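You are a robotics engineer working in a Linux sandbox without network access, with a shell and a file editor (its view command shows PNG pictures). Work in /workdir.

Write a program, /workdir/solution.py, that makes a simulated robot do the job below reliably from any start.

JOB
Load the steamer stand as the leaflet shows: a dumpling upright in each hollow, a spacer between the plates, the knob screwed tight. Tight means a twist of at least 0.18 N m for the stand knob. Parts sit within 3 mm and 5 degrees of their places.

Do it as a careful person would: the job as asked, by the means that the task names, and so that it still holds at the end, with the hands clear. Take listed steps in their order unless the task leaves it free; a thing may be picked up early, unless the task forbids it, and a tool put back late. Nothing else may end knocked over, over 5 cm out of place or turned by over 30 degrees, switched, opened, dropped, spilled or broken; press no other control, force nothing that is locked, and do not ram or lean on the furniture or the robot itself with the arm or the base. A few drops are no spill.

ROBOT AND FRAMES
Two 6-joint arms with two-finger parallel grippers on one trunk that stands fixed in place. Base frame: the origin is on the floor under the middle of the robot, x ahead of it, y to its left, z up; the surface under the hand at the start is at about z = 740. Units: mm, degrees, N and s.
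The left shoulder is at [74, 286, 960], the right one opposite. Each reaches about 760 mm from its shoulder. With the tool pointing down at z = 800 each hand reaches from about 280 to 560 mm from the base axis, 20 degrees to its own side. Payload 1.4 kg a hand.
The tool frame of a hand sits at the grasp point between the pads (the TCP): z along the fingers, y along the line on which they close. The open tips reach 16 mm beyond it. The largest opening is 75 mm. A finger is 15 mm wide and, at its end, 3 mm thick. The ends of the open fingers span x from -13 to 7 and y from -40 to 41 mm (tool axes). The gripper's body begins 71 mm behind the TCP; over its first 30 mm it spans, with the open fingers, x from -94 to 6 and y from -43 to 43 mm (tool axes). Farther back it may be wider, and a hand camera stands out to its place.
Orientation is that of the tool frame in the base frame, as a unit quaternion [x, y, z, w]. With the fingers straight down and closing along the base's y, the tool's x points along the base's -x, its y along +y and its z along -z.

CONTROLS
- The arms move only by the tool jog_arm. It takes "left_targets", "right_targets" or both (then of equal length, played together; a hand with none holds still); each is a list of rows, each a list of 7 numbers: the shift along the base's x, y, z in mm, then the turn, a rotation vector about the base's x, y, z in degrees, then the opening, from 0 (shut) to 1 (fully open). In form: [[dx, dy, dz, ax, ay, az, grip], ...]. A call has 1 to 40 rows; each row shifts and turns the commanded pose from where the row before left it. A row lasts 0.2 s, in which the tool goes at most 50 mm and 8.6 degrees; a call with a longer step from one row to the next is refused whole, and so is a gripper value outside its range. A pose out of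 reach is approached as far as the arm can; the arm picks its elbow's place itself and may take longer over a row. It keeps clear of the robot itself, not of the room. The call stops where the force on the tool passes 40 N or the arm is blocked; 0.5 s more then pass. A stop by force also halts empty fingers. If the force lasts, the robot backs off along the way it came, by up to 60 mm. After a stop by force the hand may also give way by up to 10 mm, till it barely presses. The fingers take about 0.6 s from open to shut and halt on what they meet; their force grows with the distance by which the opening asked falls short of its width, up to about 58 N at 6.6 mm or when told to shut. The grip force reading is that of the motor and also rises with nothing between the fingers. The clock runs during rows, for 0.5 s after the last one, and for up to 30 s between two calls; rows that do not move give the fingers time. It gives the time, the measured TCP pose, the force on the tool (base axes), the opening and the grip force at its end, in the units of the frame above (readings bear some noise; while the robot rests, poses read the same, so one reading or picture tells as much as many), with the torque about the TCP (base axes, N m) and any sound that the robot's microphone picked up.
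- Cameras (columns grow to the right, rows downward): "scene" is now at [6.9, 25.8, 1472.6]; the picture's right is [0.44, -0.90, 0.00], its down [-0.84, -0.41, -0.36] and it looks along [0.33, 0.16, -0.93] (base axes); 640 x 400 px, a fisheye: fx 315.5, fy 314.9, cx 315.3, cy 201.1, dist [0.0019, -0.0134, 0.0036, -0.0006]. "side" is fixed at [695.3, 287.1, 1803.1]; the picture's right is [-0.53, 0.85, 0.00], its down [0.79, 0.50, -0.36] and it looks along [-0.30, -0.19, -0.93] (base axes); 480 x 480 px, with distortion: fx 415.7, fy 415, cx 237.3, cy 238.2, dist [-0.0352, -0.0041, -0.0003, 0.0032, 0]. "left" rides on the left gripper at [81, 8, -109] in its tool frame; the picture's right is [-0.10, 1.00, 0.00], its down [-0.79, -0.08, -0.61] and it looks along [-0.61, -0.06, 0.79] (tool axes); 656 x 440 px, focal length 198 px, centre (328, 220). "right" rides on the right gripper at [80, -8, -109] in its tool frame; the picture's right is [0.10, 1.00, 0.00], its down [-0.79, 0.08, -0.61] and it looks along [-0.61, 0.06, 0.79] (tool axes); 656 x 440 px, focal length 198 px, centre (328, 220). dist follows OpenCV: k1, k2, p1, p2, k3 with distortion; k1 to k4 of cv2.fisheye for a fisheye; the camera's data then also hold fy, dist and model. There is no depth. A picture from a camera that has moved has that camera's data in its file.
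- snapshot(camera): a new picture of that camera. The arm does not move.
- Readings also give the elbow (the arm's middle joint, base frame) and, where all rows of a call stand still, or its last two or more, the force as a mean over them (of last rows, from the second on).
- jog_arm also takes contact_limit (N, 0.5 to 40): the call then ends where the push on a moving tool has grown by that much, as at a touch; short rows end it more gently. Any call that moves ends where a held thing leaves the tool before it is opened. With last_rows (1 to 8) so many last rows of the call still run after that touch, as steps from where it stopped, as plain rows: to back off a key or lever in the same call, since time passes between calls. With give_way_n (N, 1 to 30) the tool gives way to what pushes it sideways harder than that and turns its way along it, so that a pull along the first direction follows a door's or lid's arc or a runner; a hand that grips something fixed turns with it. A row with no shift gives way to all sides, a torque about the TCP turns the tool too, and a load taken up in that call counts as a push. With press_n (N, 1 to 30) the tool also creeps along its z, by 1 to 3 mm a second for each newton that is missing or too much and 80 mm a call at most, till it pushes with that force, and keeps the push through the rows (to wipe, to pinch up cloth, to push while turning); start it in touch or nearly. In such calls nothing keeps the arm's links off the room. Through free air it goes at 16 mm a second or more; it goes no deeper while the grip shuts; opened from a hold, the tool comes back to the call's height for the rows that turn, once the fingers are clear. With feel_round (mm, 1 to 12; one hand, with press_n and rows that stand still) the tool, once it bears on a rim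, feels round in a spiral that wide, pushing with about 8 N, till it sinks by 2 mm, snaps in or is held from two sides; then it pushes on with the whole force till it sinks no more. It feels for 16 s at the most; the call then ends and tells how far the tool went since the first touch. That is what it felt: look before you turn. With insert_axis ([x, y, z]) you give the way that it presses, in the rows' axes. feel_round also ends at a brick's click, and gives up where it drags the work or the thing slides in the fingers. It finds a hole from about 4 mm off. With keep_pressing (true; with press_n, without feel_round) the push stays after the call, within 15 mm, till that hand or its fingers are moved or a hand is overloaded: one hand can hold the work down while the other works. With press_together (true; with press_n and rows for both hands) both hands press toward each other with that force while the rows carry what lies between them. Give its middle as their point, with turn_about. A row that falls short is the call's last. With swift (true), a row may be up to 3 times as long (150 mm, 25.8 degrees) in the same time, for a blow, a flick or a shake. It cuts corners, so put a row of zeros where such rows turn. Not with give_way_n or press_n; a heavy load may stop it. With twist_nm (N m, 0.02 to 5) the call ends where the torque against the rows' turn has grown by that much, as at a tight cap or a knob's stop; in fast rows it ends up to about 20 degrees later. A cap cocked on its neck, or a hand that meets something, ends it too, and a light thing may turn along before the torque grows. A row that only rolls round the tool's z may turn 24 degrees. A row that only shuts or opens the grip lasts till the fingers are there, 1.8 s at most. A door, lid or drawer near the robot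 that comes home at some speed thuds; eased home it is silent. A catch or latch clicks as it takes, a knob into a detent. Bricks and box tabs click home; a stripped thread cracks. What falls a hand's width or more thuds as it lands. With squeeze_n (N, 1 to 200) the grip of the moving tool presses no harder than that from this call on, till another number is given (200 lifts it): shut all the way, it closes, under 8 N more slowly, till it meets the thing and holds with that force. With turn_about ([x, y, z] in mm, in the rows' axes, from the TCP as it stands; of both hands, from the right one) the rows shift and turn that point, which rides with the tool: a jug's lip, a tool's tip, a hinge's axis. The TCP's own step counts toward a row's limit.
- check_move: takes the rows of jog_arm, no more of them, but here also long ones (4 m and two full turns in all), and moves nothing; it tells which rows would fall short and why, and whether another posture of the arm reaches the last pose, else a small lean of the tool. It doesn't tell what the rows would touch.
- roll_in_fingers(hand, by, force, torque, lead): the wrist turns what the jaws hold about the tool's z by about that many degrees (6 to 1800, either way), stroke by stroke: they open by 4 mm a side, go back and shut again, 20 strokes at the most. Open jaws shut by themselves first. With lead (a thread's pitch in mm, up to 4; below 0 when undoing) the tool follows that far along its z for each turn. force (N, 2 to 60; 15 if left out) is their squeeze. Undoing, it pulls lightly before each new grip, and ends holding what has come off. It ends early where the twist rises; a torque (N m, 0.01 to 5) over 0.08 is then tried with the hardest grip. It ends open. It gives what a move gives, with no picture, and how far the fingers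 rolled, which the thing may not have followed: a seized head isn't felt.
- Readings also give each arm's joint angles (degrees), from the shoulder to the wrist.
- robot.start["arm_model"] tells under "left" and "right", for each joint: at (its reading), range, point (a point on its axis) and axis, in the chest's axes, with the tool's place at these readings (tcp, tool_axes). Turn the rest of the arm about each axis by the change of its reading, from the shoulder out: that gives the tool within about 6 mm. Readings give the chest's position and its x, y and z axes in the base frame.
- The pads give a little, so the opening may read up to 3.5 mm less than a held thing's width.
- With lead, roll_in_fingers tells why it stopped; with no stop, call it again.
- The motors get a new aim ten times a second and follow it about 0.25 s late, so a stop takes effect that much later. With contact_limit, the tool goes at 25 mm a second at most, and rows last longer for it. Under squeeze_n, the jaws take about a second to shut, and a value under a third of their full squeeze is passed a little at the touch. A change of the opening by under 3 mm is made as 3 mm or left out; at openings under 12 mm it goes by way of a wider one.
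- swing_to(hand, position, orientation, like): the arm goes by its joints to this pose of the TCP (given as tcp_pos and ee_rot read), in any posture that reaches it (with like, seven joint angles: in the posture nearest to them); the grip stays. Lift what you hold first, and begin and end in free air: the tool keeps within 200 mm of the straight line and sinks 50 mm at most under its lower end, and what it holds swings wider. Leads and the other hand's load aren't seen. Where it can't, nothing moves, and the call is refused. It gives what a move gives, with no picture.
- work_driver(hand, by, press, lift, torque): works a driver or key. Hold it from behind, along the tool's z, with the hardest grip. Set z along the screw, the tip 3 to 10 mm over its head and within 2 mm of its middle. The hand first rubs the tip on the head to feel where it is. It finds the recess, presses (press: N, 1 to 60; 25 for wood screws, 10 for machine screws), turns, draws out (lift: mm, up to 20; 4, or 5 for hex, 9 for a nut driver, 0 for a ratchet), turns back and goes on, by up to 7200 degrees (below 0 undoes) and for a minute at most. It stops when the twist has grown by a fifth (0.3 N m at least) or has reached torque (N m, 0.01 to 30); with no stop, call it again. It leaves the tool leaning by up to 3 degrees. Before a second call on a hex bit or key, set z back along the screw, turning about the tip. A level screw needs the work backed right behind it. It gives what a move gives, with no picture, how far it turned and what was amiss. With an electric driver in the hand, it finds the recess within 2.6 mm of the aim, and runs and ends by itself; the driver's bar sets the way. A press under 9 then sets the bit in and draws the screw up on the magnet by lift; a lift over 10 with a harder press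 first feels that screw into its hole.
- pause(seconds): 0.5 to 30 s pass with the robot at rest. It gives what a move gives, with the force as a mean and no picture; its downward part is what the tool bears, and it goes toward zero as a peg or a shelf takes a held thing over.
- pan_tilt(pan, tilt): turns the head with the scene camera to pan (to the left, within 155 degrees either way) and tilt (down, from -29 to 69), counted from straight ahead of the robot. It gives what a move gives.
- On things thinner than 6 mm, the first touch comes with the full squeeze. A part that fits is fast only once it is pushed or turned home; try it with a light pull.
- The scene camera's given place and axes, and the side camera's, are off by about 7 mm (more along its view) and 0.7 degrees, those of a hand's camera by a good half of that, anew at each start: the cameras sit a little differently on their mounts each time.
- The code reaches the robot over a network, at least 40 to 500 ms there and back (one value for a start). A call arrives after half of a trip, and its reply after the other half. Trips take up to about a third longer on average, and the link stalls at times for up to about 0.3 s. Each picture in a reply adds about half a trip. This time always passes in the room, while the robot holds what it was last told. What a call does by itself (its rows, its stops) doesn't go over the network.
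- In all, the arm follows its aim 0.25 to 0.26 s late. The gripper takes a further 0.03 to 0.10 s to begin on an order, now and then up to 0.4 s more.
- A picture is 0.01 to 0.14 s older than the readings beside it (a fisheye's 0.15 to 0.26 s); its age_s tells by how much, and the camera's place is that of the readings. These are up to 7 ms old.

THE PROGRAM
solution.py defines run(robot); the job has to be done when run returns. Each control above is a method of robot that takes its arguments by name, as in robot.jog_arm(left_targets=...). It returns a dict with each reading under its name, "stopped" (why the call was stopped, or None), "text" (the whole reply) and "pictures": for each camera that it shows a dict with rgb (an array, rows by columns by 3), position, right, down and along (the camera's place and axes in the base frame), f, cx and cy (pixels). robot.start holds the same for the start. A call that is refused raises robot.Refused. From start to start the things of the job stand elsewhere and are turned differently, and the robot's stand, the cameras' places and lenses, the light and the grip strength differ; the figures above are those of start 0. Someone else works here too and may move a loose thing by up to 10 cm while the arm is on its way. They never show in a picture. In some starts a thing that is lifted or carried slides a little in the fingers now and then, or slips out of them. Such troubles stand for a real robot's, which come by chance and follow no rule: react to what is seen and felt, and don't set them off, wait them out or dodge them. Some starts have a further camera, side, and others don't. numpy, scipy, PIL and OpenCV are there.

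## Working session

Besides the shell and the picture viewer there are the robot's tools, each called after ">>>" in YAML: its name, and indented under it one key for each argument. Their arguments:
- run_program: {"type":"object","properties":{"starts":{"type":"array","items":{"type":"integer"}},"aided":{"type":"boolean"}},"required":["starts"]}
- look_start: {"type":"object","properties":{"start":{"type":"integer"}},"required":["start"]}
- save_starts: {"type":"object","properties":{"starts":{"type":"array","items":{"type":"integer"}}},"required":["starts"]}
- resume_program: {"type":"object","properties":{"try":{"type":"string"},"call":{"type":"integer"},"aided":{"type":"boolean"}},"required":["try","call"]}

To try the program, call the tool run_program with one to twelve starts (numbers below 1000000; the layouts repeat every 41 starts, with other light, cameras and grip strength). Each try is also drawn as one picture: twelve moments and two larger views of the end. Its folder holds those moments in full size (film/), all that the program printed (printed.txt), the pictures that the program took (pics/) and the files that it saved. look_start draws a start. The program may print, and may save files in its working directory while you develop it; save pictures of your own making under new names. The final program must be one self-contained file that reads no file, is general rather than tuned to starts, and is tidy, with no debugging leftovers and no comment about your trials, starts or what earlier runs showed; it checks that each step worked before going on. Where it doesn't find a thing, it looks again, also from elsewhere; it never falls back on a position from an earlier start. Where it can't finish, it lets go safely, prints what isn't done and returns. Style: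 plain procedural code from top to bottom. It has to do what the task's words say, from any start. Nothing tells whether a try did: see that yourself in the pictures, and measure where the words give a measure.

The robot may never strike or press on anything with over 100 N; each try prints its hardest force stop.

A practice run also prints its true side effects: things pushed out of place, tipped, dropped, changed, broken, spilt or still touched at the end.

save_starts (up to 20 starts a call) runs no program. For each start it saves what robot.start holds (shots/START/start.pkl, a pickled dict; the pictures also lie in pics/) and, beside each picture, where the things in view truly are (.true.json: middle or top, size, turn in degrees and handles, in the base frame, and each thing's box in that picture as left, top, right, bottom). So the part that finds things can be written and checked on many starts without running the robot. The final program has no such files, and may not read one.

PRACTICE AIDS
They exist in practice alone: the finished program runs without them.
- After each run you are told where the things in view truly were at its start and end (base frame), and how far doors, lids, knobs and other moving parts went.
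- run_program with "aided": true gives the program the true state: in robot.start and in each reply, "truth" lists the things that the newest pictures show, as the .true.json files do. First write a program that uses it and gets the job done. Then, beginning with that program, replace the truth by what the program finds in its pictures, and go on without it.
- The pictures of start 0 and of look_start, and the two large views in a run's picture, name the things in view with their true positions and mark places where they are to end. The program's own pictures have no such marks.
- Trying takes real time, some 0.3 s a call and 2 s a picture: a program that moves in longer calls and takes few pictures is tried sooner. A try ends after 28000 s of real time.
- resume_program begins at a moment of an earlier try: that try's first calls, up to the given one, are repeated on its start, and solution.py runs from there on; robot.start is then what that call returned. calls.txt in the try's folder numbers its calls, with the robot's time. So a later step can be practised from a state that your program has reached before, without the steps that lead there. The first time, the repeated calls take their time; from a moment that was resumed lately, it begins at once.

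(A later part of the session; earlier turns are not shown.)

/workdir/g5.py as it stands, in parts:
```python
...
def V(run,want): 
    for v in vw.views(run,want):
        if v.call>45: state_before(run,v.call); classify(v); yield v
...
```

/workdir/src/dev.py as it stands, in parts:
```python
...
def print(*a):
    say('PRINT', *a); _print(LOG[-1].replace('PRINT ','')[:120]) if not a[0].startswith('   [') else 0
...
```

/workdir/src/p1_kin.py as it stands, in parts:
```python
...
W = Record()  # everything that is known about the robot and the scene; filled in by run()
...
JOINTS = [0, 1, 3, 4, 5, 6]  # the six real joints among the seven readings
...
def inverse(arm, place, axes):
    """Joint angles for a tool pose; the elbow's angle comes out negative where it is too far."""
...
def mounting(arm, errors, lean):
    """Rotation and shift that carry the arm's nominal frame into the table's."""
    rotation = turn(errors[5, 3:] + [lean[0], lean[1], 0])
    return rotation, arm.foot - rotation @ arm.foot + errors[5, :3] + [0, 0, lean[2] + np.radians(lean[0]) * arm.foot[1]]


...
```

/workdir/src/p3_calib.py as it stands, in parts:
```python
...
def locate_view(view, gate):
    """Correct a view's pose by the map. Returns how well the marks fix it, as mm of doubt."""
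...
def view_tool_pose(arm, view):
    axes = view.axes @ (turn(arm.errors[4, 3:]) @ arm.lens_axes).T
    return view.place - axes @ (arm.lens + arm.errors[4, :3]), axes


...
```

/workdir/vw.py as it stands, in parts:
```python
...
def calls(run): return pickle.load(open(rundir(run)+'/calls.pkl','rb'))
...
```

View /workdir/v/a.png

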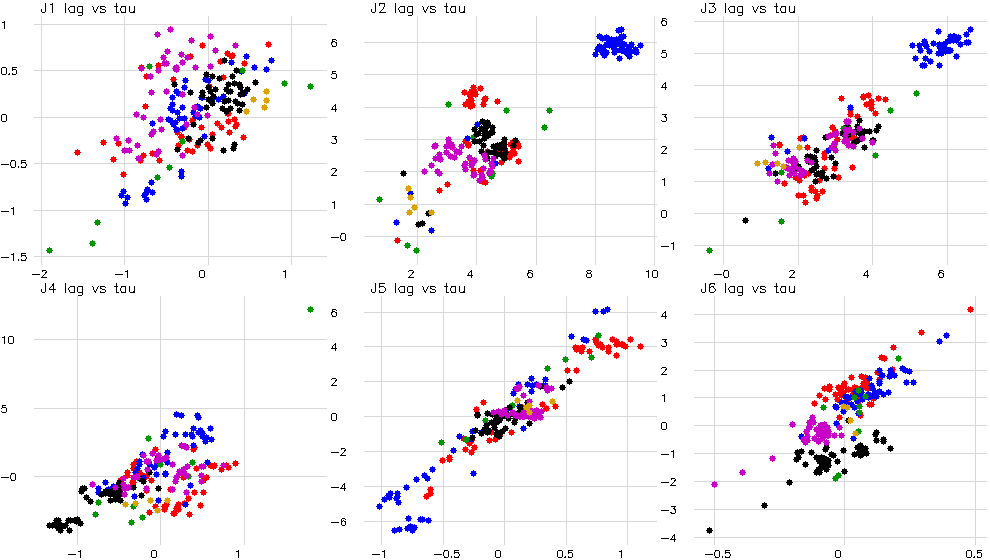

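```bash
cd /workdir; cat > q1.py <<'EOF'
from g5 import *
C=vw.calls('024_start6')
for v in V('024_start6',lambda t:t=='hover_over'):
    if v.call not in (461,470): continue
    arm=W.arms['right']; locate_view(v,100); locate_view(v,12); p,a=view_tool_pose(arm,v)
    R,s=mounting(arm,arm.errors,W.lean)
    print('read',np.array(C[v.call-1][2]['right_joint angles'])[JOINTS])
    print('with foot shift',inverse(arm,(p-s)@R,R.T@a))
    print('nominal foot',inverse(arm,(p-s+arm.errors[5,:3]*[1,1,0])@R,R.T@a), W.lean)
EOF
python3 q1.py
```

```text
read [ 6.1 78.1 20.7 56.4 90.5 -2.8]
with foot shift [ 5.71 75.4  22.08 48.88 87.49 -3.04]
nominal foot [ 5.01 66.89 38.98 40.52 87.1  -3.63] [-0.19 -1.1  -0.47]
read [ 6.6 76.8 21.8 55.7 90.1 -3.2]
with foot shift [ 5.83 73.36 24.93 47.36 87.27 -3.34]
nominal foot [ 5.13 65.7  40.05 39.92 86.88 -3.93] [-0.19 -1.1  -0.47]
```

```bash
cd /workdir && ls && wc -l src/*.py && cat build.sh && cat src/p1_kin.py src/p2_motion.py
```

```text
aik.py
ba0.py
bak
build.sh
devlib.py
dn.py
ex1.py
ex2.py
ex3.py
ex4.py
ex5.py
ex6.py
ex7.py
fit0.py
fit1.py
fr0.py
fr1.py
fr2.py
g1.py
g2.py
g3.py
g4.py
g5.py
gr.py
kin.py
lg.py
lst.py
o0.txt
o1.txt
o2.txt
off.py
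pics
q1.py
q2.py
q3.py
q4.py
q5.py
rp.py
runs
shots
show.py
sight9.pkl
slam0.py
solution.py
src
start0
t1.py
t2.py
t3.py
tr.py
v
vw.py
    93 src/dev.py
   205 src/p1_kin.py
   191 src/p2_motion.py
   305 src/p3_calib.py
   364 src/p4_things.py
   222 src/p5_plan.py
   381 src/p6_skills.py
   486 src/p7_job.py
  2247 total
#!/bin/bash
# ./build.sh            -> final program; ./build.sh FILE -> dev build with FILE as main (defines body(robot))
cd /workdir
if [ -z "$1" ]; then cat src/p*.py > solution.py
else (cat src/p*.py src/dev.py $1; echo; echo "def run(robot): dev_run(robot, body)") > solution.py; fi
python3 -c "import ast;ast.parse(open('solution.py').read())" && wc -l solution.py
"""Load the dumpling steamer: plate, four dumplings, spacer, ... and the knob on top.

The joint readings are several degrees off, so the program first calibrates both arms against the
mottled table top, and works in the table's frame from then on. Lengths are mm, angles degrees.
"""
from contextlib import suppress
from itertools import islice

import cv2
import numpy as np
from scipy.ndimage import map_coordinates, minimum_filter1d
from scipy.optimize import least_squares
from scipy.sparse.csgraph import dijkstra
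from scipy.spatial import cKDTree
from scipy.spatial.transform import Rotation

TABLE = 740.0
UP = np.array([0.0, 0.0, 1.0])
HANDS = ("left", "right")


class Record:
    """A plain bundle of named values."""

    def __init__(self, **values):
        vars(self).update(values)


class Trouble(Exception):
    """A step did not work out."""


class NoWay(Trouble):
    """A pose cannot be reached from here; nothing has moved."""


W = Record()  # everything that is known about the robot and the scene; filled in by run()


# ---------------------------------------------------------------- geometry

def turn(vector):
    """Rotation matrices for rotation vectors."""
    return Rotation.from_rotvec(np.radians(vector)).as_matrix()


def turn_of(matrix):
    """Rotation vectors for rotation matrices."""
    return np.degrees(Rotation.from_matrix(matrix).as_rotvec())


def about(axis, angle):
    """Rotation matrices about the x, y or z axis (0, 1, 2), for any array of angles."""
    angle = np.radians(angle)
    i, j = (axis + 1) % 3, (axis + 2) % 3
    m = np.zeros(np.shape(angle) + (3, 3))
    m[..., axis, axis] = 1
    m[..., i, i] = m[..., j, j] = np.cos(angle)
    m[..., j, i] = np.sin(angle)
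    m[..., i, j] = -np.sin(angle)
    return m


def length(v):
    return np.linalg.norm(v, axis=-1)


def unit(v):
    return v / np.maximum(length(v), 1e-9)[..., None]


def wrap(angle, period=360.0):
    return (angle + period / 2) % period - period / 2


def bearing(v):
    return np.degrees(np.arctan2(v[..., 1], v[..., 0]))


def toward(angle):
    """Level unit vectors for bearings."""
    return about(2, angle)[..., 0]


def at_height(p, z):
    return np.array([p[0], p[1], z], float)


def attitude(heading, tilt):
    """Tool axes with the jaws closing level and the fingers leaning by tilt toward heading."""
    return about(2, heading) @ about(1, -np.asarray(tilt, float)) @ np.diag([-1.0, 1.0, -1.0])


def upright(axis):
    """The smallest rotation that sets this axis vertical."""
    normal = np.cross(axis, UP)
    return turn(unit(normal) * np.degrees(np.arctan2(length(normal), axis[2])))


# ---------------------------------------------------------------- the arms' kinematics

JOINTS = [0, 1, 3, 4, 5, 6]  # the six real joints among the seven readings
LEVEL_TOOL = np.array([[0.0, 0, 1], [0, 1, 0], [-1, 0, 0]])
WRIST_TO_TCP = np.array([44.05, 0.0, 166.35])
SHOULDER_OUT, UPPER_ARM, FOREARM, ELBOW_DROP, WRIST_LINK = 20.0, 264.0, 245.0, 60.0, 74.0

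# How far each joint trails its command, as (expected value, spread): by friction, by friction per
# N m, by a steady offset, per N m of the arm's weight and per N m of a held weight.
TRAILING = np.array([
    [0.3, 0.2, 0.3, 0.45, 0.58, 0.58], [0.08, 0.1, 0.1, 0.12, 0.1, 0.1],
    [0, 0.115, 0.09, 0.4, 0, 0], [0, 0.02, 0.02, 0.15, 0.2, 0],
    [0, 0, 0, 0, 0, 0], [0.08, 0.3, 0.3, 0.15, 0.1, 0.1],
    [0, 0, 0, 0, 0, 0], [0, 0.04, 0.05, 0.3, 0.3, 0],
    [0, -0.7, -0.7, -3, -5, -5], [0, 0.3, 0.3, 2, 2, 2]]).reshape(5, 2, 6)

# Arm errors as (expected value, spread): joint zeros, sag per N m, play with the load, play with
# the motion, the camera's shift and turn on its mount, and the shift and lean of the arm's foot.
ERRORS = np.array([
    [0, 0, 0, 0, 0, 0], [0.6, 0.6, 0.8, 3.5, 2.0, 2.5],
    [0, 0.06, -0.05, 0.45, 0.1, 0], [0, 0.03, 0.06, 0.3, 0.3, 0],
    [0, 0, 0, 0.15, 0.05, 0], [0, 0, 0, 0.15, 0.08, 0.2],
    [-0.14, -0.07, -0.02, -0.03, -0.09, -0.05], [0.03, 0.03, 0.03, 0.03, 0.03, 0.03],
    [0, 0, 0, 0, 0, 0], [3.5, 3.5, 5.0, 0.35, 0.35, 0.35],
    [0, 0, 0, 0, 0, 0], [15, 10, 8, 0.1, 0.1, 0]]).reshape(6, 2, 6)
STAND_LEAN_SPREAD = np.array([1.0, 1.0, 6.0])  # the robot's lean about x and y, and its height


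def forward(arm, q):
    """TCP, tool axes and the points elbow, wrist pitch and wrist centre for joint angles."""
    side = arm.side
    swing = about(2, -side * q[..., 0])
    fore = q[..., 1] + q[..., 2] - 90
    link = swing @ about(1, fore + q[..., 3])
    axes = link @ about(2, side * (q[..., 4] - 90)) @ about(0, -side * q[..., 5]) @ LEVEL_TOOL
    elbow = arm.foot + SHOULDER_OUT * swing[..., 0] + UPPER_ARM * (swing @ about(1, q[..., 1]))[..., 2]
    pitch = elbow + swing @ about(1, fore) @ np.array([FOREARM, 0, ELBOW_DROP])
    wrist = pitch + WRIST_LINK * link[..., 0]
    return wrist + axes @ WRIST_TO_TCP, axes, (elbow, pitch, wrist)


def inverse(arm, place, axes):
    """Joint angles for a tool pose; the elbow's angle comes out negative where it is too far."""
    wrist = place - axes @ WRIST_TO_TCP - arm.foot
    swing = bearing(wrist)
    m = about(2, -swing) @ axes @ LEVEL_TOOL.T
    pitch = np.arctan2(-m[..., 2, 0], m[..., 0, 0])
    out = length(wrist[..., :2]) - SHOULDER_OUT - WRIST_LINK * np.cos(pitch)
    rise = wrist[..., 2] + WRIST_LINK * np.sin(pitch)
    fore = np.hypot(FOREARM, ELBOW_DROP)
    cosine = (out ** 2 + rise ** 2 - UPPER_ARM ** 2 - fore ** 2) / (2 * UPPER_ARM * fore)
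    bend = np.arccos(np.clip(cosine, -1, 1))
    q2 = np.degrees(np.arctan2(out, rise) - np.arctan2(fore * np.sin(bend), UPPER_ARM + fore * np.cos(bend)))
    q3 = np.degrees(bend + np.arctan2(ELBOW_DROP, FOREARM))
    q4 = np.degrees(pitch) - q2 - q3 + 90
    q5 = 90 + arm.side * np.degrees(np.arcsin(np.clip(m[..., 1, 0], -1, 1)))
    q6 = -arm.side * np.degrees(np.arctan2(-m[..., 1, 2], m[..., 1, 1]))
    q3 = np.where(cosine > 1, -100 * (cosine - 1), q3)
    return np.stack([-arm.side * swing, q2, q3, q4, q5, q6], -1)


def gravity_torques(arm, q):
    """Rough torques about each joint, in N m: of the arm's own weight, and of what the hand bears."""
    place, axes, (elbow, pitch, wrist) = forward(arm, q)
    swing = about(2, -arm.side * q[..., 0])
    shoulder = arm.foot + SHOULDER_OUT * swing[..., 0]
    across = swing[..., 1]
    masses = [(1.3, (shoulder + elbow) / 2), (1.0, (elbow + pitch) / 2), (0.45, wrist),
              (0.4, place + axes @ [-44, 0, -190]), (0.7, place + axes @ [-42, 0, -100])]
    pivots = [(shoulder, across), (elbow, across), (pitch, across),
              (wrist, arm.side * np.cross(unit(wrist - pitch), across)), (wrist, -arm.side * axes[..., 2])]
    own, borne = np.zeros((2,) + q.shape)
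    for n, (point, axis) in enumerate(pivots):
        lever = np.cross(-9.81e-3 * UP, axis)
        own[..., n + 1] = sum(kg * ((middle - point) * lever).sum(-1) for kg, middle in masses[n:])
        borne[..., n + 1] = arm.bears * ((place - point) * lever).sum(-1)
    return own, borne


def joint_error(errors, torque, way):
    return errors[0] + errors[1] * torque + errors[2] * np.tanh(torque / 0.03) + errors[3] * way


def mounting(arm, errors, lean):
    """Rotation and shift that carry the arm's nominal frame into the table's."""
    rotation = turn(errors[5, 3:] + [lean[0], lean[1], 0])
    return rotation, arm.foot - rotation @ arm.foot + errors[5, :3] + [0, 0, lean[2] + np.radians(lean[0]) * arm.foot[1]]


def true_pose(arm, q, way=0.0):
    """Where the tool really is at these motor angles, reached moving this way."""
    place, axes, _ = forward(arm, q + joint_error(arm.errors, sum(gravity_torques(arm, q)), way))
    rotation, shift = mounting(arm, arm.errors, W.lean)
    return place @ rotation.T + shift + arm.drift, rotation @ axes


def motor_angles(arm, place, axes, way=0.0):
    """Motor angles that really bring the tool to a pose."""
    rotation, shift = mounting(arm, arm.errors, W.lean)
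    q = inverse(arm, (place - shift - arm.drift) @ rotation, rotation.T @ axes)
    return q - joint_error(arm.errors, sum(gravity_torques(arm, q - arm.errors[0])), way)


def spare_angle(arm, q):
    """How far the joints are from the nearest end of their range; a stretched elbow counts as one."""
    return np.minimum(q - arm.low, arm.high - q).min(-1)


# ---------------------------------------------------------------- moving

JAW_SPAN = 75.0
WEIGHT = {"stand": 0.33, "plate": 0.22, "spacer": 0.06, "knob": 0.02, "dumpling": 0.03}
PARKED = np.array([-60.0, -15, 100, 65, 90, 0])


def new_arm(name, start):
    side = 1 if name == "left" else -1
    model = start["arm_model"][name]
    low, high = np.array(model["range"], float)[JOINTS].T
    low[2] = 18.0
    arm = Record(name=name, side=side, low=low, high=high, errors=ERRORS[:, 0].copy(),
                 foot=np.array([60.0, 300.0 * side, 960.0]), drift=np.zeros(3), way=np.zeros(6),
                 q=None, opening=JAW_SPAN, shut=False, squeeze=200, load=None, bears=0.0, view=None,
                 trailing=TRAILING[:, 0].T.copy(), trailing_doubt=TRAILING[:, 1].T[:, :, None] ** 2 * np.eye(5))
    read_arm(arm, start)
    arm.aim = arm.q.copy()
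    picture = start["pictures"][name]
    place, axes, _ = forward(arm, arm.q)
    arm.lens = axes.T @ (np.array(picture["position"]) - place)
    arm.lens_axes = axes.T @ camera_axes(picture)
    return arm


def read_arm(arm, reply):
    axes = Rotation.from_quat(reply[arm.name + "_ee_rot"]).as_matrix()
    q = inverse(arm, np.array(reply[arm.name + "_tcp_pos"]), axes)
    if arm.q is not None:
        arm.way = np.clip(arm.way + (q - arm.q) / 0.15 * (abs(q - arm.q) > 0.12), -1, 1)
    arm.q = q
    arm.width, arm.pinch = reply[arm.name + "_width"], reply[arm.name + "_finger_force"]
    arm.force = np.array(reply[arm.name + "_contact_force"])
    arm.torque = np.array(reply[arm.name + "_torque"])


def tool_pose(arm):
    return true_pose(arm, arm.q, arm.way)


def send(arm, aims, **options):
    """Play a list of commanded joint angles as rows of jog_arm. Returns the last reply."""
    for first in range(0, len(aims), 40):
        chain = np.vstack([arm.aim, aims[first:first + 40]])
        places, axes, _ = forward(arm, chain)
        turns = turn_of(axes[1:] @ axes[:-1].transpose(0, 2, 1))
        rows = np.c_[np.diff(places, axis=0), turns, np.full(len(turns), arm.opening / JAW_SPAN)]
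        try:
            reply = W.robot.jog_arm(**{arm.name + "_targets": rows.tolist()}, **options)
        except W.robot.Refused as refusal:
            raise Trouble(f"a move of the {arm.name} arm was refused: {refusal}")
        arm.aim = chain[-1]
        for each in W.arms.values():
            read_arm(each, reply)
        if reply["stopped"] or "out of reach" in reply["text"]:
            arm.aim = arm.q.copy()
            raise Trouble(f"the {arm.name} arm stopped short: {reply['stopped'] or 'out of reach'}")
    return reply


def trailing_terms(arm, q, way):
    own, borne = gravity_torques(arm, q)
    return np.stack([way + 0 * own, way * abs(own + borne), 1 + 0 * own, own, borne], -1)


def trailing(arm, q, way):
    """How far the command has to lead the joints while they move this way (-1 to 1)."""
    return (trailing_terms(arm, q, way) * arm.trailing).sum(-1)


def learn_trailing(arm, way):
    """Refine the model of the joints that have just moved (way is 0 for the others)."""
    terms = trailing_terms(arm, arm.q, way)
    for n in np.flatnonzero(way):
        gain = arm.trailing_doubt[n] @ terms[n]
        spread = gain @ terms[n] + 0.04
        surprise = arm.aim[n] - arm.q[n] - terms[n] @ arm.trailing[n]
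        arm.trailing[n] += gain / spread * np.clip(surprise, -2 * spread ** 0.5, 2 * spread ** 0.5)
        arm.trailing_doubt[n] -= np.outer(gain, gain) / spread
        arm.trailing_doubt[n, 2, 2] += 0.0005


def follow(arm, path, pace=1.0, free=True):
    """Go along a dense path of motor angles, leading each joint by its friction."""
    path = np.vstack([arm.q, path])
    places, axes, _ = forward(arm, path)
    effort = np.maximum.reduce([length(np.diff(places, axis=0)) / 36,
                                length(turn_of(axes[1:] @ axes[:-1].transpose(0, 2, 1))) / 5.5,
                                abs(np.diff(path, axis=0)).max(1) / 9])
    progress = np.r_[0, np.cumsum(effort / pace + 1e-6)]
    count = int(np.ceil(1.2 * progress[-1])) + 1
    eased = progress[-1] * np.interp(np.arange(1, count + 1) / count, [0, 0.1, 0.8, 1], [0, 0.06, 0.88, 1])
    goals = np.stack([np.interp(eased, progress, joint) for joint in path.T], 1)
    steps = np.diff(np.vstack([arm.q, goals]), axis=0)
    middle = trailing(arm, arm.q, 0)
    way = np.clip((arm.aim - arm.q - middle) / (trailing(arm, arm.q, 1) - middle), -1, 1)
    ways = []
    for step in steps:
        way = np.clip(way + step / 0.08, -1, 1)
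        ways.append(way)
    aims = np.clip(goals + trailing(arm, goals, np.array(ways)), arm.low + 0.3, arm.high - 0.3)
    reply = send(arm, within_row_limits(arm, np.vstack([aims, aims[-1]])))
    if free:
        learn_trailing(arm, way * (way * steps[-3:].sum(0) > 0.7) * (abs(way) == 1))
    return reply


def within_row_limits(arm, aims):
    """Split the steps that are too long for one row."""
    chain = np.vstack([arm.aim, aims])
    places, axes, _ = forward(arm, chain)
    parts = np.maximum(length(np.diff(places, axis=0)) / 46, length(turn_of(axes[1:] @ axes[:-1].transpose(0, 2, 1))) / 8)
    return np.vstack([np.linspace(a, b, int(n) + 2)[1:] for a, b, n in zip(chain, chain[1:], parts)])


def straight_line(start, goal, count):
    """Poses from one (place, axes) to another, the first left out."""
    share = np.arange(1, count + 1)[:, None] / count
    return start[0] + share * (goal[0] - start[0]), turn(share * turn_of(goal[1] @ start[1].T)) @ start[1]


def through(arm, places, axes):
    """Motor angles along a row of poses, with the gears' play on the side that each joint moves to."""
    plain = motor_angles(arm, places, axes)
    if spare_angle(arm, plain).min() < 0:
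        raise NoWay(f"the {arm.name} arm cannot reach {np.round(places[-1])}")
    way, last, path = arm.way, motor_angles(arm, *tool_pose(arm)), []
    for q in plain:
        way = np.clip(way + (q - last) / 0.15, -1, 1)
        path.append(q - arm.errors[3] * way)
        last = q


def glide(arm, place, axes=None, pace=0.4, free=True):
    """Move the tool in a straight line."""
    now = tool_pose(arm)
    goal = (place, now[1] if axes is None else axes)
    count = int(max(length(place - now[0]) / 3, length(turn_of(goal[1] @ now[1].T)))) + 1
    return follow(arm, through(arm, *straight_line(now, goal, count)), pace, free)


def come_down(arm, place, axes, within, point):
    """Lower a point of the tool to where a pose puts it, within so many mm sideways and in height.

    The joints stick and slip. So the tool also pitches a little on its way, which keeps them all
    moving, and a miss is mended by a fresh approach rather than by a nudge.
    """
    outward, target = toward(bearing(place - arm.foot)), place + axes @ point
    pitched = turn(np.outer([3, -3, 1.5, -1.5, 0], np.cross(UP, outward))) @ axes
    starts = motor_angles(arm, target + 14 * UP - pitched @ point, pitched)
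    run_up = abs(starts - motor_angles(arm, place, axes))[:, 1:4].min(1) + 100 * np.minimum(spare_angle(arm, starts) - 1.5, 0)
    start, lead = pitched[np.argmax(run_up)], 0.8 * UP + 0.5 * outward
    for attempt in range(5):
        glide(arm, target + lead + 14 * UP - start @ point, start)
        glide(arm, place + lead, axes, 0.2)
        now, now_axes = tool_pose(arm)
        miss = target - now - now_axes @ point
        note("down", miss, arm.force)
        if length(miss[:2]) < within[0] + 0.15 * attempt and abs(miss[2]) < within[1] + 0.15 * attempt:
            return
        lead += np.clip(0.6 * miss, -2, 2)
    raise Trouble(f"the {arm.name} hand keeps missing its aim")


def touch_down(arm, place, axes):
    """Lower a held part till it rests on what is under it."""
    for depth in (1, 3, 5):
        glide(arm, place - depth * UP, axes, 0.1, False)
        note("touch", miss_of(arm, place, axes), arm.force)
        if tool_pose(arm)[0][2] < place[2] + 1.2:
            return
    if tool_pose(arm)[0][2] > place[2] + 3.5:
        raise Trouble(f"the {arm.load.kind} does not go all the way down")


def jaws(arm, opening, squeeze=None):
    """Bring the jaws to a width, pressing no harder than a squeeze in N."""
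    arm.opening, arm.shut = opening, squeeze is not None
    options = {} if squeeze in (None, arm.squeeze) else {"squeeze_n": squeeze}
    arm.squeeze = options.get("squeeze_n", arm.squeeze)
    send(arm, [np.clip(arm.q + trailing(arm, arm.q, 0), arm.low + 0.3, arm.high - 0.3)] * 2, **options)
    for _ in range(4):
        before = arm.width
        if abs(before - opening) < 1.5:
            break
        send(arm, [arm.aim])
        if abs(arm.width - before) < 0.4:
            break
```

```bash
cd /workdir && cat src/p3_calib.py src/dev.py
```

```text
# ---------------------------------------------------------------- cameras

def camera_axes(picture):
    return Rotation.from_matrix(np.array([picture["right"], picture["down"], picture["along"]]).T).as_matrix()


def fisheye_radius(view, angle):
    k = view.lens["dist"]
    return angle * np.polyval([k[3], k[2], k[1], k[0], 1], angle ** 2)


def project(view, points):
    """Pixels (column, row) of points."""
    c = (points - view.place) @ view.axes
    if view.lens.get("model") == "fisheye":
        off = np.maximum(length(c[..., :2]), 1e-9)
        flat = c[..., :2] * (fisheye_radius(view, np.arctan2(off, c[..., 2])) / off)[..., None]
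    else:
        flat = c[..., :2] / np.maximum(c[..., 2:], 1e-3)
    return flat * view.focal + view.centre


def rays(view, pixels):
    """Directions in the table's frame through pixels."""
    flat = (np.asarray(pixels, float) - view.centre) / view.focal
    if view.lens.get("model") == "fisheye":
        angles = np.linspace(0, 1.45, 300)
        angle = np.interp(length(flat), fisheye_radius(view, angles), angles)
        flat = unit(flat) * np.tan(angle)[..., None]
    return unit(np.concatenate([flat, np.ones(flat.shape[:-1] + (1,))], -1)) @ view.axes.T


def on_level(view, directions, z):
    """Where rays from the camera meet the level z."""
    return view.place + directions * ((z - view.place[2]) / np.minimum(directions[..., 2], -1e-3))[..., None]


def sample(image, pixels, outside=np.nan):
    """The image's values at an array of pixels with two leading dimensions."""
    pixels = np.clip(pixels, -9, 9999).astype(np.float32)
    return cv2.remap(image, pixels[..., 0], pixels[..., 1], cv2.INTER_LINEAR,
                     borderMode=cv2.BORDER_CONSTANT, borderValue=(outside,) * 4)


def level_grid(middle, half, step, z):
    """A square of points on a level; x runs along the columns, y along the rows."""
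    ticks = np.arange(-half, half + step / 2, step)
    x, y = np.meshgrid(middle[0] + ticks, middle[1] + ticks)
    return np.dstack([x, y, np.full_like(x, z)])


def new_view(camera):
    """Take a picture, with the camera's pose as far as the readings tell it."""
    picture = W.robot.snapshot(camera=camera)["pictures"][camera]
    view = Record(camera=camera, rgb=picture["rgb"].astype(np.float32), lens=picture,
                  focal=np.array([picture["f"], picture.get("fy", picture["f"])]),
                  centre=np.array([picture["cx"], picture["cy"]]) - 0.5,
                  place=np.array(picture["position"], float), axes=camera_axes(picture))
    if camera in HANDS:
        arm = W.arms[camera]
        view.joints, view.width = (arm.q, arm.way, sum(gravity_torques(arm, arm.q))), arm.width
        view.place, view.axes = lens_pose(arm, arm.errors, *tool_pose(arm))
    return view


def lens_pose(arm, errors, place, axes):
    return place + axes @ (arm.lens + errors[4, :3]), axes @ turn(errors[4, 3:]) @ arm.lens_axes


# ---------------------------------------------------------------- calibration on the table top

def table_mask(view):
    red, green, blue = np.moveaxis(cv2.GaussianBlur(view.rgb, (0, 0), 1.2) + 4, -1, 0)
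    mask = (red > 1.25 * green) & (blue > 0.62 * green) & (red > 25)
    return cv2.morphologyEx(mask.astype(np.uint8), cv2.MORPH_OPEN, np.ones((3, 3)))


def find_marks(view):
    """Find marks in the table's mottle, in a picture that is first laid flat on the table."""
    height = view.place[2] - TABLE
    step = 1.25 if view.camera in HANDS else 2.0
    middle = view.place + 0.5 * height * unit(view.axes[:, 2] * [1, 1, 0])
    grid = level_grid(middle, min(2.6 * height, 320 * step), step, TABLE)
    pixels = project(view, grid)
    grey = cv2.GaussianBlur(np.log(view.rgb @ np.float32([0.5, 0.35, 0.15]) + 5), (0, 0), 0.6)
    valid = sample(cv2.erode(table_mask(view), np.ones((5, 5))).astype(np.float32), pixels, 0) > 0.99
    detail = np.minimum(length(np.gradient(pixels, axis=0)), length(np.gradient(pixels, axis=1)))
    valid = (valid & (detail > 0.35) & (length(grid - view.place) < 3.5 * height)).astype(np.float32)
    view.mark_rays, view.mark_looks = np.zeros((0, 3)), np.zeros((0, 128), np.float32)
    if valid.sum() < 500:
        return
    flat = sample(grey, pixels, 0) * valid
    fine, coarse = (cv2.GaussianBlur(flat, (0, 0), mm / step) / (cv2.GaussianBlur(valid, (0, 0), mm / step) + 1e-6)
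                    for mm in (1.0, 9.0))
    mottle = (fine - coarse) * valid
    image = np.clip(128 + 45 * mottle / (mottle[valid > 0].std() + 1e-6), 0, 255).astype(np.uint8)
    finder = cv2.SIFT_create(contrastThreshold=0.03, enable_precise_upscale=True)
    keys = finder.detect(image, cv2.erode(valid.astype(np.uint8), np.ones((9, 9))))
    keys, looks = finder.compute(image, sorted(keys, key=lambda k: -k.response * k.size)[:1500])
    if keys:
        spots = grid[0, 0] + step * np.array([[*k.pt, 0] for k in keys])
        view.mark_rays, view.mark_looks = unit(spots - view.place) @ view.axes, looks


def mark_places(view):
    return on_level(view, view.mark_rays @ view.axes.T, TABLE)[:, :2]


def match_marks(places, looks, other_places, other_looks, gate):
    """Index pairs of marks that look alike, lie within gate of each other and agree on one mapping."""
    none = np.zeros(0, int), np.zeros(0, int)
    if len(places) < 12 or len(other_places) < 12:
        return none
    near = cKDTree(places).sparse_distance_matrix(cKDTree(other_places), gate, output_type="ndarray")
    i, j = near["i"], near["j"]
    unlike = np.concatenate([length(looks[i[k:k + 50000]] - other_looks[j[k:k + 50000]])
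                             for k in range(0, len(i) + 1, 50000)])
    order = np.argsort(unlike)
    order = order[unlike[order] < 230]
    order = order[np.unique(i[order], return_index=True)[1]]
    if len(order) < 12:
        return none
    i, j = i[order], j[order]
    _, agree = cv2.findHomography(places[i], other_places[j], cv2.RANSAC, 1.5)
    agree = np.zeros(len(i), bool) if agree is None else agree.ravel() > 0
    return (i[agree], j[agree]) if agree.sum() >= 12 else none


def marks_and_slopes(view, which):
    """Where marks lie on the table, and how that changes as the camera shifts and turns."""
    directions = view.mark_rays[which] @ view.axes.T
    spots = on_level(view, directions, TABLE)
    by_shift = np.eye(3)[:2] - directions[:, :2, None] / directions[:, 2:, None] * UP
    by_turn = np.cross((spots - view.place)[:, None], by_shift) * np.pi / 180
    return spots[:, :2], np.concatenate([by_shift, by_turn], 2)


def nudge_view(view, change):
    view.place, view.axes = view.place + change[:3], turn(change[3:]) @ view.axes


def align_views(views):
    """Adjust the cameras' poses till all pictures agree on the table's marks. Returns the linked views."""
    links = []
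    for a, one in enumerate(views):
        for b, other in enumerate(views[:a]):
            i, j = match_marks(mark_places(one), one.mark_looks, mark_places(other), other.mark_looks, 75)
            if len(i) >= 20:
                links.append((a, b, i, j))
    given = [(view.place, view.axes) for view in views]
    for tolerance in (30, 30, 10, 3, 1, 1, 1, 1):
        normal, pull = np.eye(6 * len(views)) / 100, np.zeros(6 * len(views))
        for n, (view, (place, axes)) in enumerate(zip(views, given)):
            pull[6 * n:6 * n + 6] = np.r_[view.place - place, turn_of(view.axes @ axes.T)] / 100
        for a, b, i, j in links:
            (spots, slopes), (other_spots, other_slopes) = marks_and_slopes(views[a], i), marks_and_slopes(views[b], j)
            miss = spots - other_spots
            slope = np.concatenate([slopes, -other_slopes], 2)
            # Misses count relative to the cameras' height, or shrinking the scene would pay.
            slope[:, :, [2, 8]] -= miss[:, :, None] / (views[a].place[2] + views[b].place[2] - 2 * TABLE)
            weight = 1 / (0.25 + (length(miss) / tolerance) ** 2)
            index = np.r_[6 * a:6 * a + 6, 6 * b:6 * b + 6]
            normal[np.ix_(index, index)] += np.einsum("n,nki,nkj->ij", weight, slope, slope)
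            pull[index] += np.einsum("n,nki,nk->i", weight, slope, miss)
        for view, change in zip(views, -np.linalg.solve(normal, pull).reshape(-1, 6)):
            nudge_view(view, change)
    linked = {links[0][0]} if links else set()
    for _ in views:
        linked |= {n for a, b, _, _ in links if a in linked or b in linked for n in (a, b)}
    return [views[n] for n in sorted(linked)]


def reframe(place, axes, frame):
    """A camera pose after the map is shifted, turned and scaled within the table's plane."""
    pivot, rotation = np.array([400, 0, TABLE]), about(2, frame[2])
    return pivot + (place - pivot) @ rotation.T * (1 + frame[3] / 100) + [frame[0], frame[1], 0], rotation @ axes


def fit_arms(free_frame=False):
    """Fit both arms' errors to the camera poses seen so far. Returns the map's fitted frame."""
    data = {}
    for name, arm in W.arms.items():
        q, way, torque, place, axes = (np.array(column) for column in zip(*W.sightings[name]))
        data[name] = (q, way, torque, forward(arm, q)[0], place, axes)

    def unpack(x):
        errors = {name: ERRORS[:, 0] + ERRORS[:, 1] * x[7 + 36 * n:43 + 36 * n].reshape(6, 6) for n, name in enumerate(HANDS)}
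        return x[:4] * free_frame, x[4:7] * STAND_LEAN_SPREAD, errors

    def misses(x):
        frame, lean, errors = unpack(x)
        out = [x[:4] * 0.01, x[4:]]
        for name, arm in W.arms.items():
            q, way, torque, read, seen_place, seen_axes = data[name]
            place, axes, _ = forward(arm, q + joint_error(errors[name], torque, way))
            rotation, shift = mounting(arm, errors[name], lean)
            out.append((place @ rotation.T + shift - read).mean(0)[:2] / 5 * free_frame)
            place, axes = lens_pose(arm, errors[name], place @ rotation.T + shift, rotation @ axes)
            seen_place, seen_axes = reframe(seen_place, seen_axes, frame)
            miss = np.c_[(seen_place - place) / 0.45, turn_of(seen_axes @ axes.transpose(0, 2, 1)) / 0.09].ravel()
            out.append(miss / (1 + (miss / 3) ** 2) ** 0.25)
        return np.concatenate(out)

    W.fit = least_squares(misses, W.fit, method="lm", max_nfev=900 if free_frame else 170).x
    frame, W.lean, errors = unpack(W.fit)
    for name, arm in W.arms.items():
        arm.errors = errors[name]
    return frame


def remember_marks(view):
    """Add the view's marks to the map, where it has few so far."""
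    places = mark_places(view)
    fresh = np.ones(len(places), bool)
    if len(W.map_places) and len(places):
        fresh = cKDTree(W.map_places).query_ball_point(places, 8, return_length=True) < 12
    W.map_places = np.vstack([W.map_places, places[fresh]])
    W.map_looks = np.vstack([W.map_looks, view.mark_looks[fresh]])


def locate_view(view, gate):
    """Correct a view's pose by the map. Returns how well the marks fix it, as mm of doubt."""
    find_marks(view)
    i, j = match_marks(mark_places(view), view.mark_looks, W.map_places, W.map_looks, gate)
    if len(i) < 15:
        return np.inf
    place, axes = view.place, view.axes
    trust = (np.array([1, 1, 1, 5, 5, 5]) / (gate / 5)) ** 2
    for tolerance in (10, 2, 0.7, 0.7):
        spots, slope = marks_and_slopes(view, i)
        miss = spots - W.map_places[j]
        weight = 1 / (0.4 + (length(miss) / tolerance) ** 2)
        normal = np.einsum("n,nki,nkj->ij", weight, slope, slope) + np.diag(trust)
        pull = np.einsum("n,nki,nk->i", weight, slope, miss) + trust * np.r_[view.place - place, turn_of(view.axes @ axes.T)]
        nudge_view(view, -np.linalg.solve(normal, pull))
    return np.sqrt(np.trace(np.linalg.inv(normal)[:3, :3]))


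def look(arm):
    """A hand camera's picture with its true pose; each one also refines the arm's calibration."""
    arm.drift = np.zeros(3)
    view = new_view(arm.name)
    doubt = locate_view(view, 12)
    if doubt < 0.6:
        remember_marks(view)
        W.sightings[arm.name].append((*view.joints, view.place, view.axes))
        del W.sightings[arm.name][len(SURVEY):-60]
        fit_arms()
    if doubt < 1.2:
        arm.drift = view_tool_pose(arm, view)[0] - tool_pose(arm)[0]
    else:
        view.place, view.axes = lens_pose(arm, arm.errors, *tool_pose(arm))
    view.tool, view.doubt, arm.view = view_tool_pose(arm, view), doubt, view
    classify(view)
    return view


def view_tool_pose(arm, view):
    axes = view.axes @ (turn(arm.errors[4, 3:]) @ arm.lens_axes).T
    return view.place - axes @ (arm.lens + arm.errors[4, :3]), axes


def swing(arm, q):
    """Move high above everything by the joints."""
    follow(arm, np.linspace(arm.q, q, 40)[1:])


# Survey poses as bearing and distance from the arm's foot (inward positive), height, heading and tilt.
SURVEY = [(5, 330, 1000, 0, 15), (10, 400, 985, -70, 10), (25, 400, 990, -35, 25), (45, 430, 1040, -15, 35),
          (50, 330, 985, -75, -5), (40, 300, 985, 10, 0), (25, 390, 985, 80, 0), (10, 380, 1000, 50, 25),
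          (-12, 380, 990, 20, 15)]


def survey_pose(arm, inward, distance, z, heading, tilt):
    way = -arm.side * inward
    return at_height(arm.foot + distance * toward(way), z), attitude(way - arm.side * heading, tilt)


def calibrate():
    """Survey the table with both hand cameras, map its marks and fit the arms' errors."""
    views = []
    for arm in W.arms.values():
        place, axes = tool_pose(arm)
        rise = motor_angles(arm, at_height(arm.foot + 0.85 * (place - arm.foot), 1030), attitude(bearing(place - arm.foot), 25))
        follow(arm, np.vstack([np.linspace(arm.q, rise, 20), np.linspace(rise, PARKED, 20)]))
    for arm in W.arms.values():
        for station in SURVEY:
            swing(arm, motor_angles(arm, *survey_pose(arm, *station)))
            views.append(new_view(arm.name))
            find_marks(views[-1])
        swing(arm, PARKED)
    views = align_views(views)
    for view in views:
        W.sightings[view.camera].append((*view.joints, view.place, view.axes))
    if min(len(seen) for seen in W.sightings.values()) < 4:
        raise Trouble("the table's pattern could not be followed, so the arms are not calibrated")
    frame = fit_arms(free_frame=True)
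    W.sightings = {name: [] for name in HANDS}
    for view in views:
        view.place, view.axes = reframe(view.place, view.axes, frame)
        W.sightings[view.camera].append((*view.joints, view.place, view.axes))
        find_marks(view)
        remember_marks(view)


# ---- development only
import pickle as _pk, time as _tm, traceback as _tb
np.set_printoptions(precision=2, suppress=True, linewidth=170)
CALLS = []; VIEWS = []
class Proxy:
    def __init__(s, robot):
        s.r = robot; s.start = robot.start; s.Refused = robot.Refused; s.truth = []; s.n = 0; s.base = 0; s.shots = 0; s.time = 0; s.last = robot.start
        CALLS.append(('start', {}, robot.start))
    def __getattr__(s, name):
        def call(**kw):
            s.n += 1
            try: r = getattr(s.r, name)(**kw)
            except s.Refused as e:
                CALLS.append((name, {**kw, 'why': str(e)}, 'refused')); print('   [%d] refused %s' % (s.n, e)); raise
            s.time = r.get('time', s.time); s.last = r
            if name == 'snapshot': s.truth = r.get('truth') or []
            for p in (r.get('pictures') or {}).values(): p['shot'] = s.shots; s.shots += 1
            rr = dict(r)
            if rr.get('pictures'):
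                rr['pictures'] = {c: {**p, 'rgb': None} for c, p in rr['pictures'].items()}
            CALLS.append((name, kw, rr))
            extra = [l for l in r['text'].split('\n') if not l.startswith(('left_', 'right_', 'chest', 'head', 'time', 'taken', 'left joints', 'right joints'))]
            if extra: print('   [%d] %s' % (s.n, ' / '.join(extra)[:400]))
            return r
        return call
def tag(view, name):
    VIEWS.append(dict(tag=name, call=W.robot.n, camera=view.camera, place=view.place, axes=view.axes, focal=view.focal, centre=view.centre,
        lens={k: v for k, v in view.lens.items() if k != 'rgb'}, shot=view.lens['shot'],
        tool=view_tool_pose(W.arms[view.camera], view) if view.camera in HANDS else None, width=getattr(view, 'width', None)))
    return view
LOG = []; _print = print
def say(*a):
    LOG.append(' '.join(['[%d %.0fs]' % (W.robot.n + W.robot.base, W.robot.time)] + [str(x) for x in a]))
def print(*a):
    say('PRINT', *a); _print(LOG[-1].replace('PRINT ','')[:120]) if not a[0].startswith('   [') else 0
NAMES = {'stand': 'steamer stand', 'plate': 'steamer plate', 'spacer': 'brass spacer', 'knob': 'stand knob', 'dumpling': 'rice dumpling'}
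def vs_truth(thing):
    """true base minus believed base, true tilt and yaw"""
    T = [t for t in W.robot.truth if t['name'] == NAMES[thing.kind]]
    if not T: return 'T none'
    D = [np.array(t['centre']) - (20 if thing.kind == 'dumpling' else HEIGHT[thing.kind] / 2) * thing.axes[:, 2] - thing.place for t in T]
    n = np.argmin(length(np.array(D)))
    return 'T %s tilt %s' % (np.round(D[n], 1), T[n].get('tilt'))
def truth(name):
    return [np.array(t['centre']) for t in W.robot.start.get('truth', []) if t['name'] == name]
def dev_run(robot, body):
    t = _tm.time(); c = _tm.process_time()
    try: body(Proxy(robot))
    except Exception: LOG.append(_tb.format_exc()); _print(_tb.format_exc()[-500:])
    finally:
        if type(robot).__name__ != 'Replay':
            _pk.dump(CALLS, open('calls.pkl', 'wb')); _pk.dump(VIEWS, open('views.pkl', 'wb'))
            open('log.txt', 'w').write('\n'.join(LOG) + '\n')
        _print('real %.0f cpu %.0f' % (_tm.time() - t, _tm.process_time() - c))
_look = look
def look(arm):
    import inspect
    return tag(_look(arm), inspect.stack()[1].function)
note = say
def miss_of(arm, place, axes):
    p, a = tool_pose(arm); return np.r_[p - place, turn_of(a @ axes.T)]
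class _P(_pk.Pickler):
    def persistent_id(s, o): return 'R' if o is Record else None
    def reducer_override(s, o):
        if isinstance(o, Record): return (Record, (), vars(o))
        return NotImplemented
class _U(_pk.Unpickler):
    def persistent_load(s, i): return Record
def checkpoint():
    if type(W.robot.r).__name__ == 'Replay': return
    d = {k: v for k, v in vars(W).items() if k != 'robot'}; d['map_looks'] = d['map_looks'].astype(np.uint8)
    keep = {n: a.view for n, a in W.arms.items()}
    for a in W.arms.values(): a.view = a.view and Record(camera=a.name, rgb=np.zeros((440, 656, 3), np.uint8)[..., :0], lens={}, focal=a.view.focal, centre=a.view.centre)
    with open('state_%02d_%d.pkl' % (len(stack()), W.robot.n + W.robot.base), 'wb') as f: _P(f, 4).dump(d)
    for n, a in W.arms.items(): a.view = keep[n]
    say('== stack', len(stack()))
def load_state(robot, path):
    vars(W).update(_U(open(path, 'rb')).load()); W.robot = robot; W.map_looks = W.map_looks.astype(np.float32)
    if robot is not None: robot.base = int(path.split('_')[-1][:-4])
    if not hasattr(W,'mirages'):
        W.mirages=[]
        for t in W.things: t.sure=True; t.tilt=None
        for a in W.arms.values(): a.pinch=0; a.shut=False
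    for n,a in W.arms.items():
        if not hasattr(a,'bears'):
            a.bears=0.0; W.sightings[n]=[(q,w,gravity_torques(a,q)[0],p,x) for q,w,p,x in W.sightings[n]]
_head_view = head_view
def head_view(*a): return tag(_head_view(*a), 'head')
_wake = wake
def wake(robot): _wake(robot)
_run = run
```

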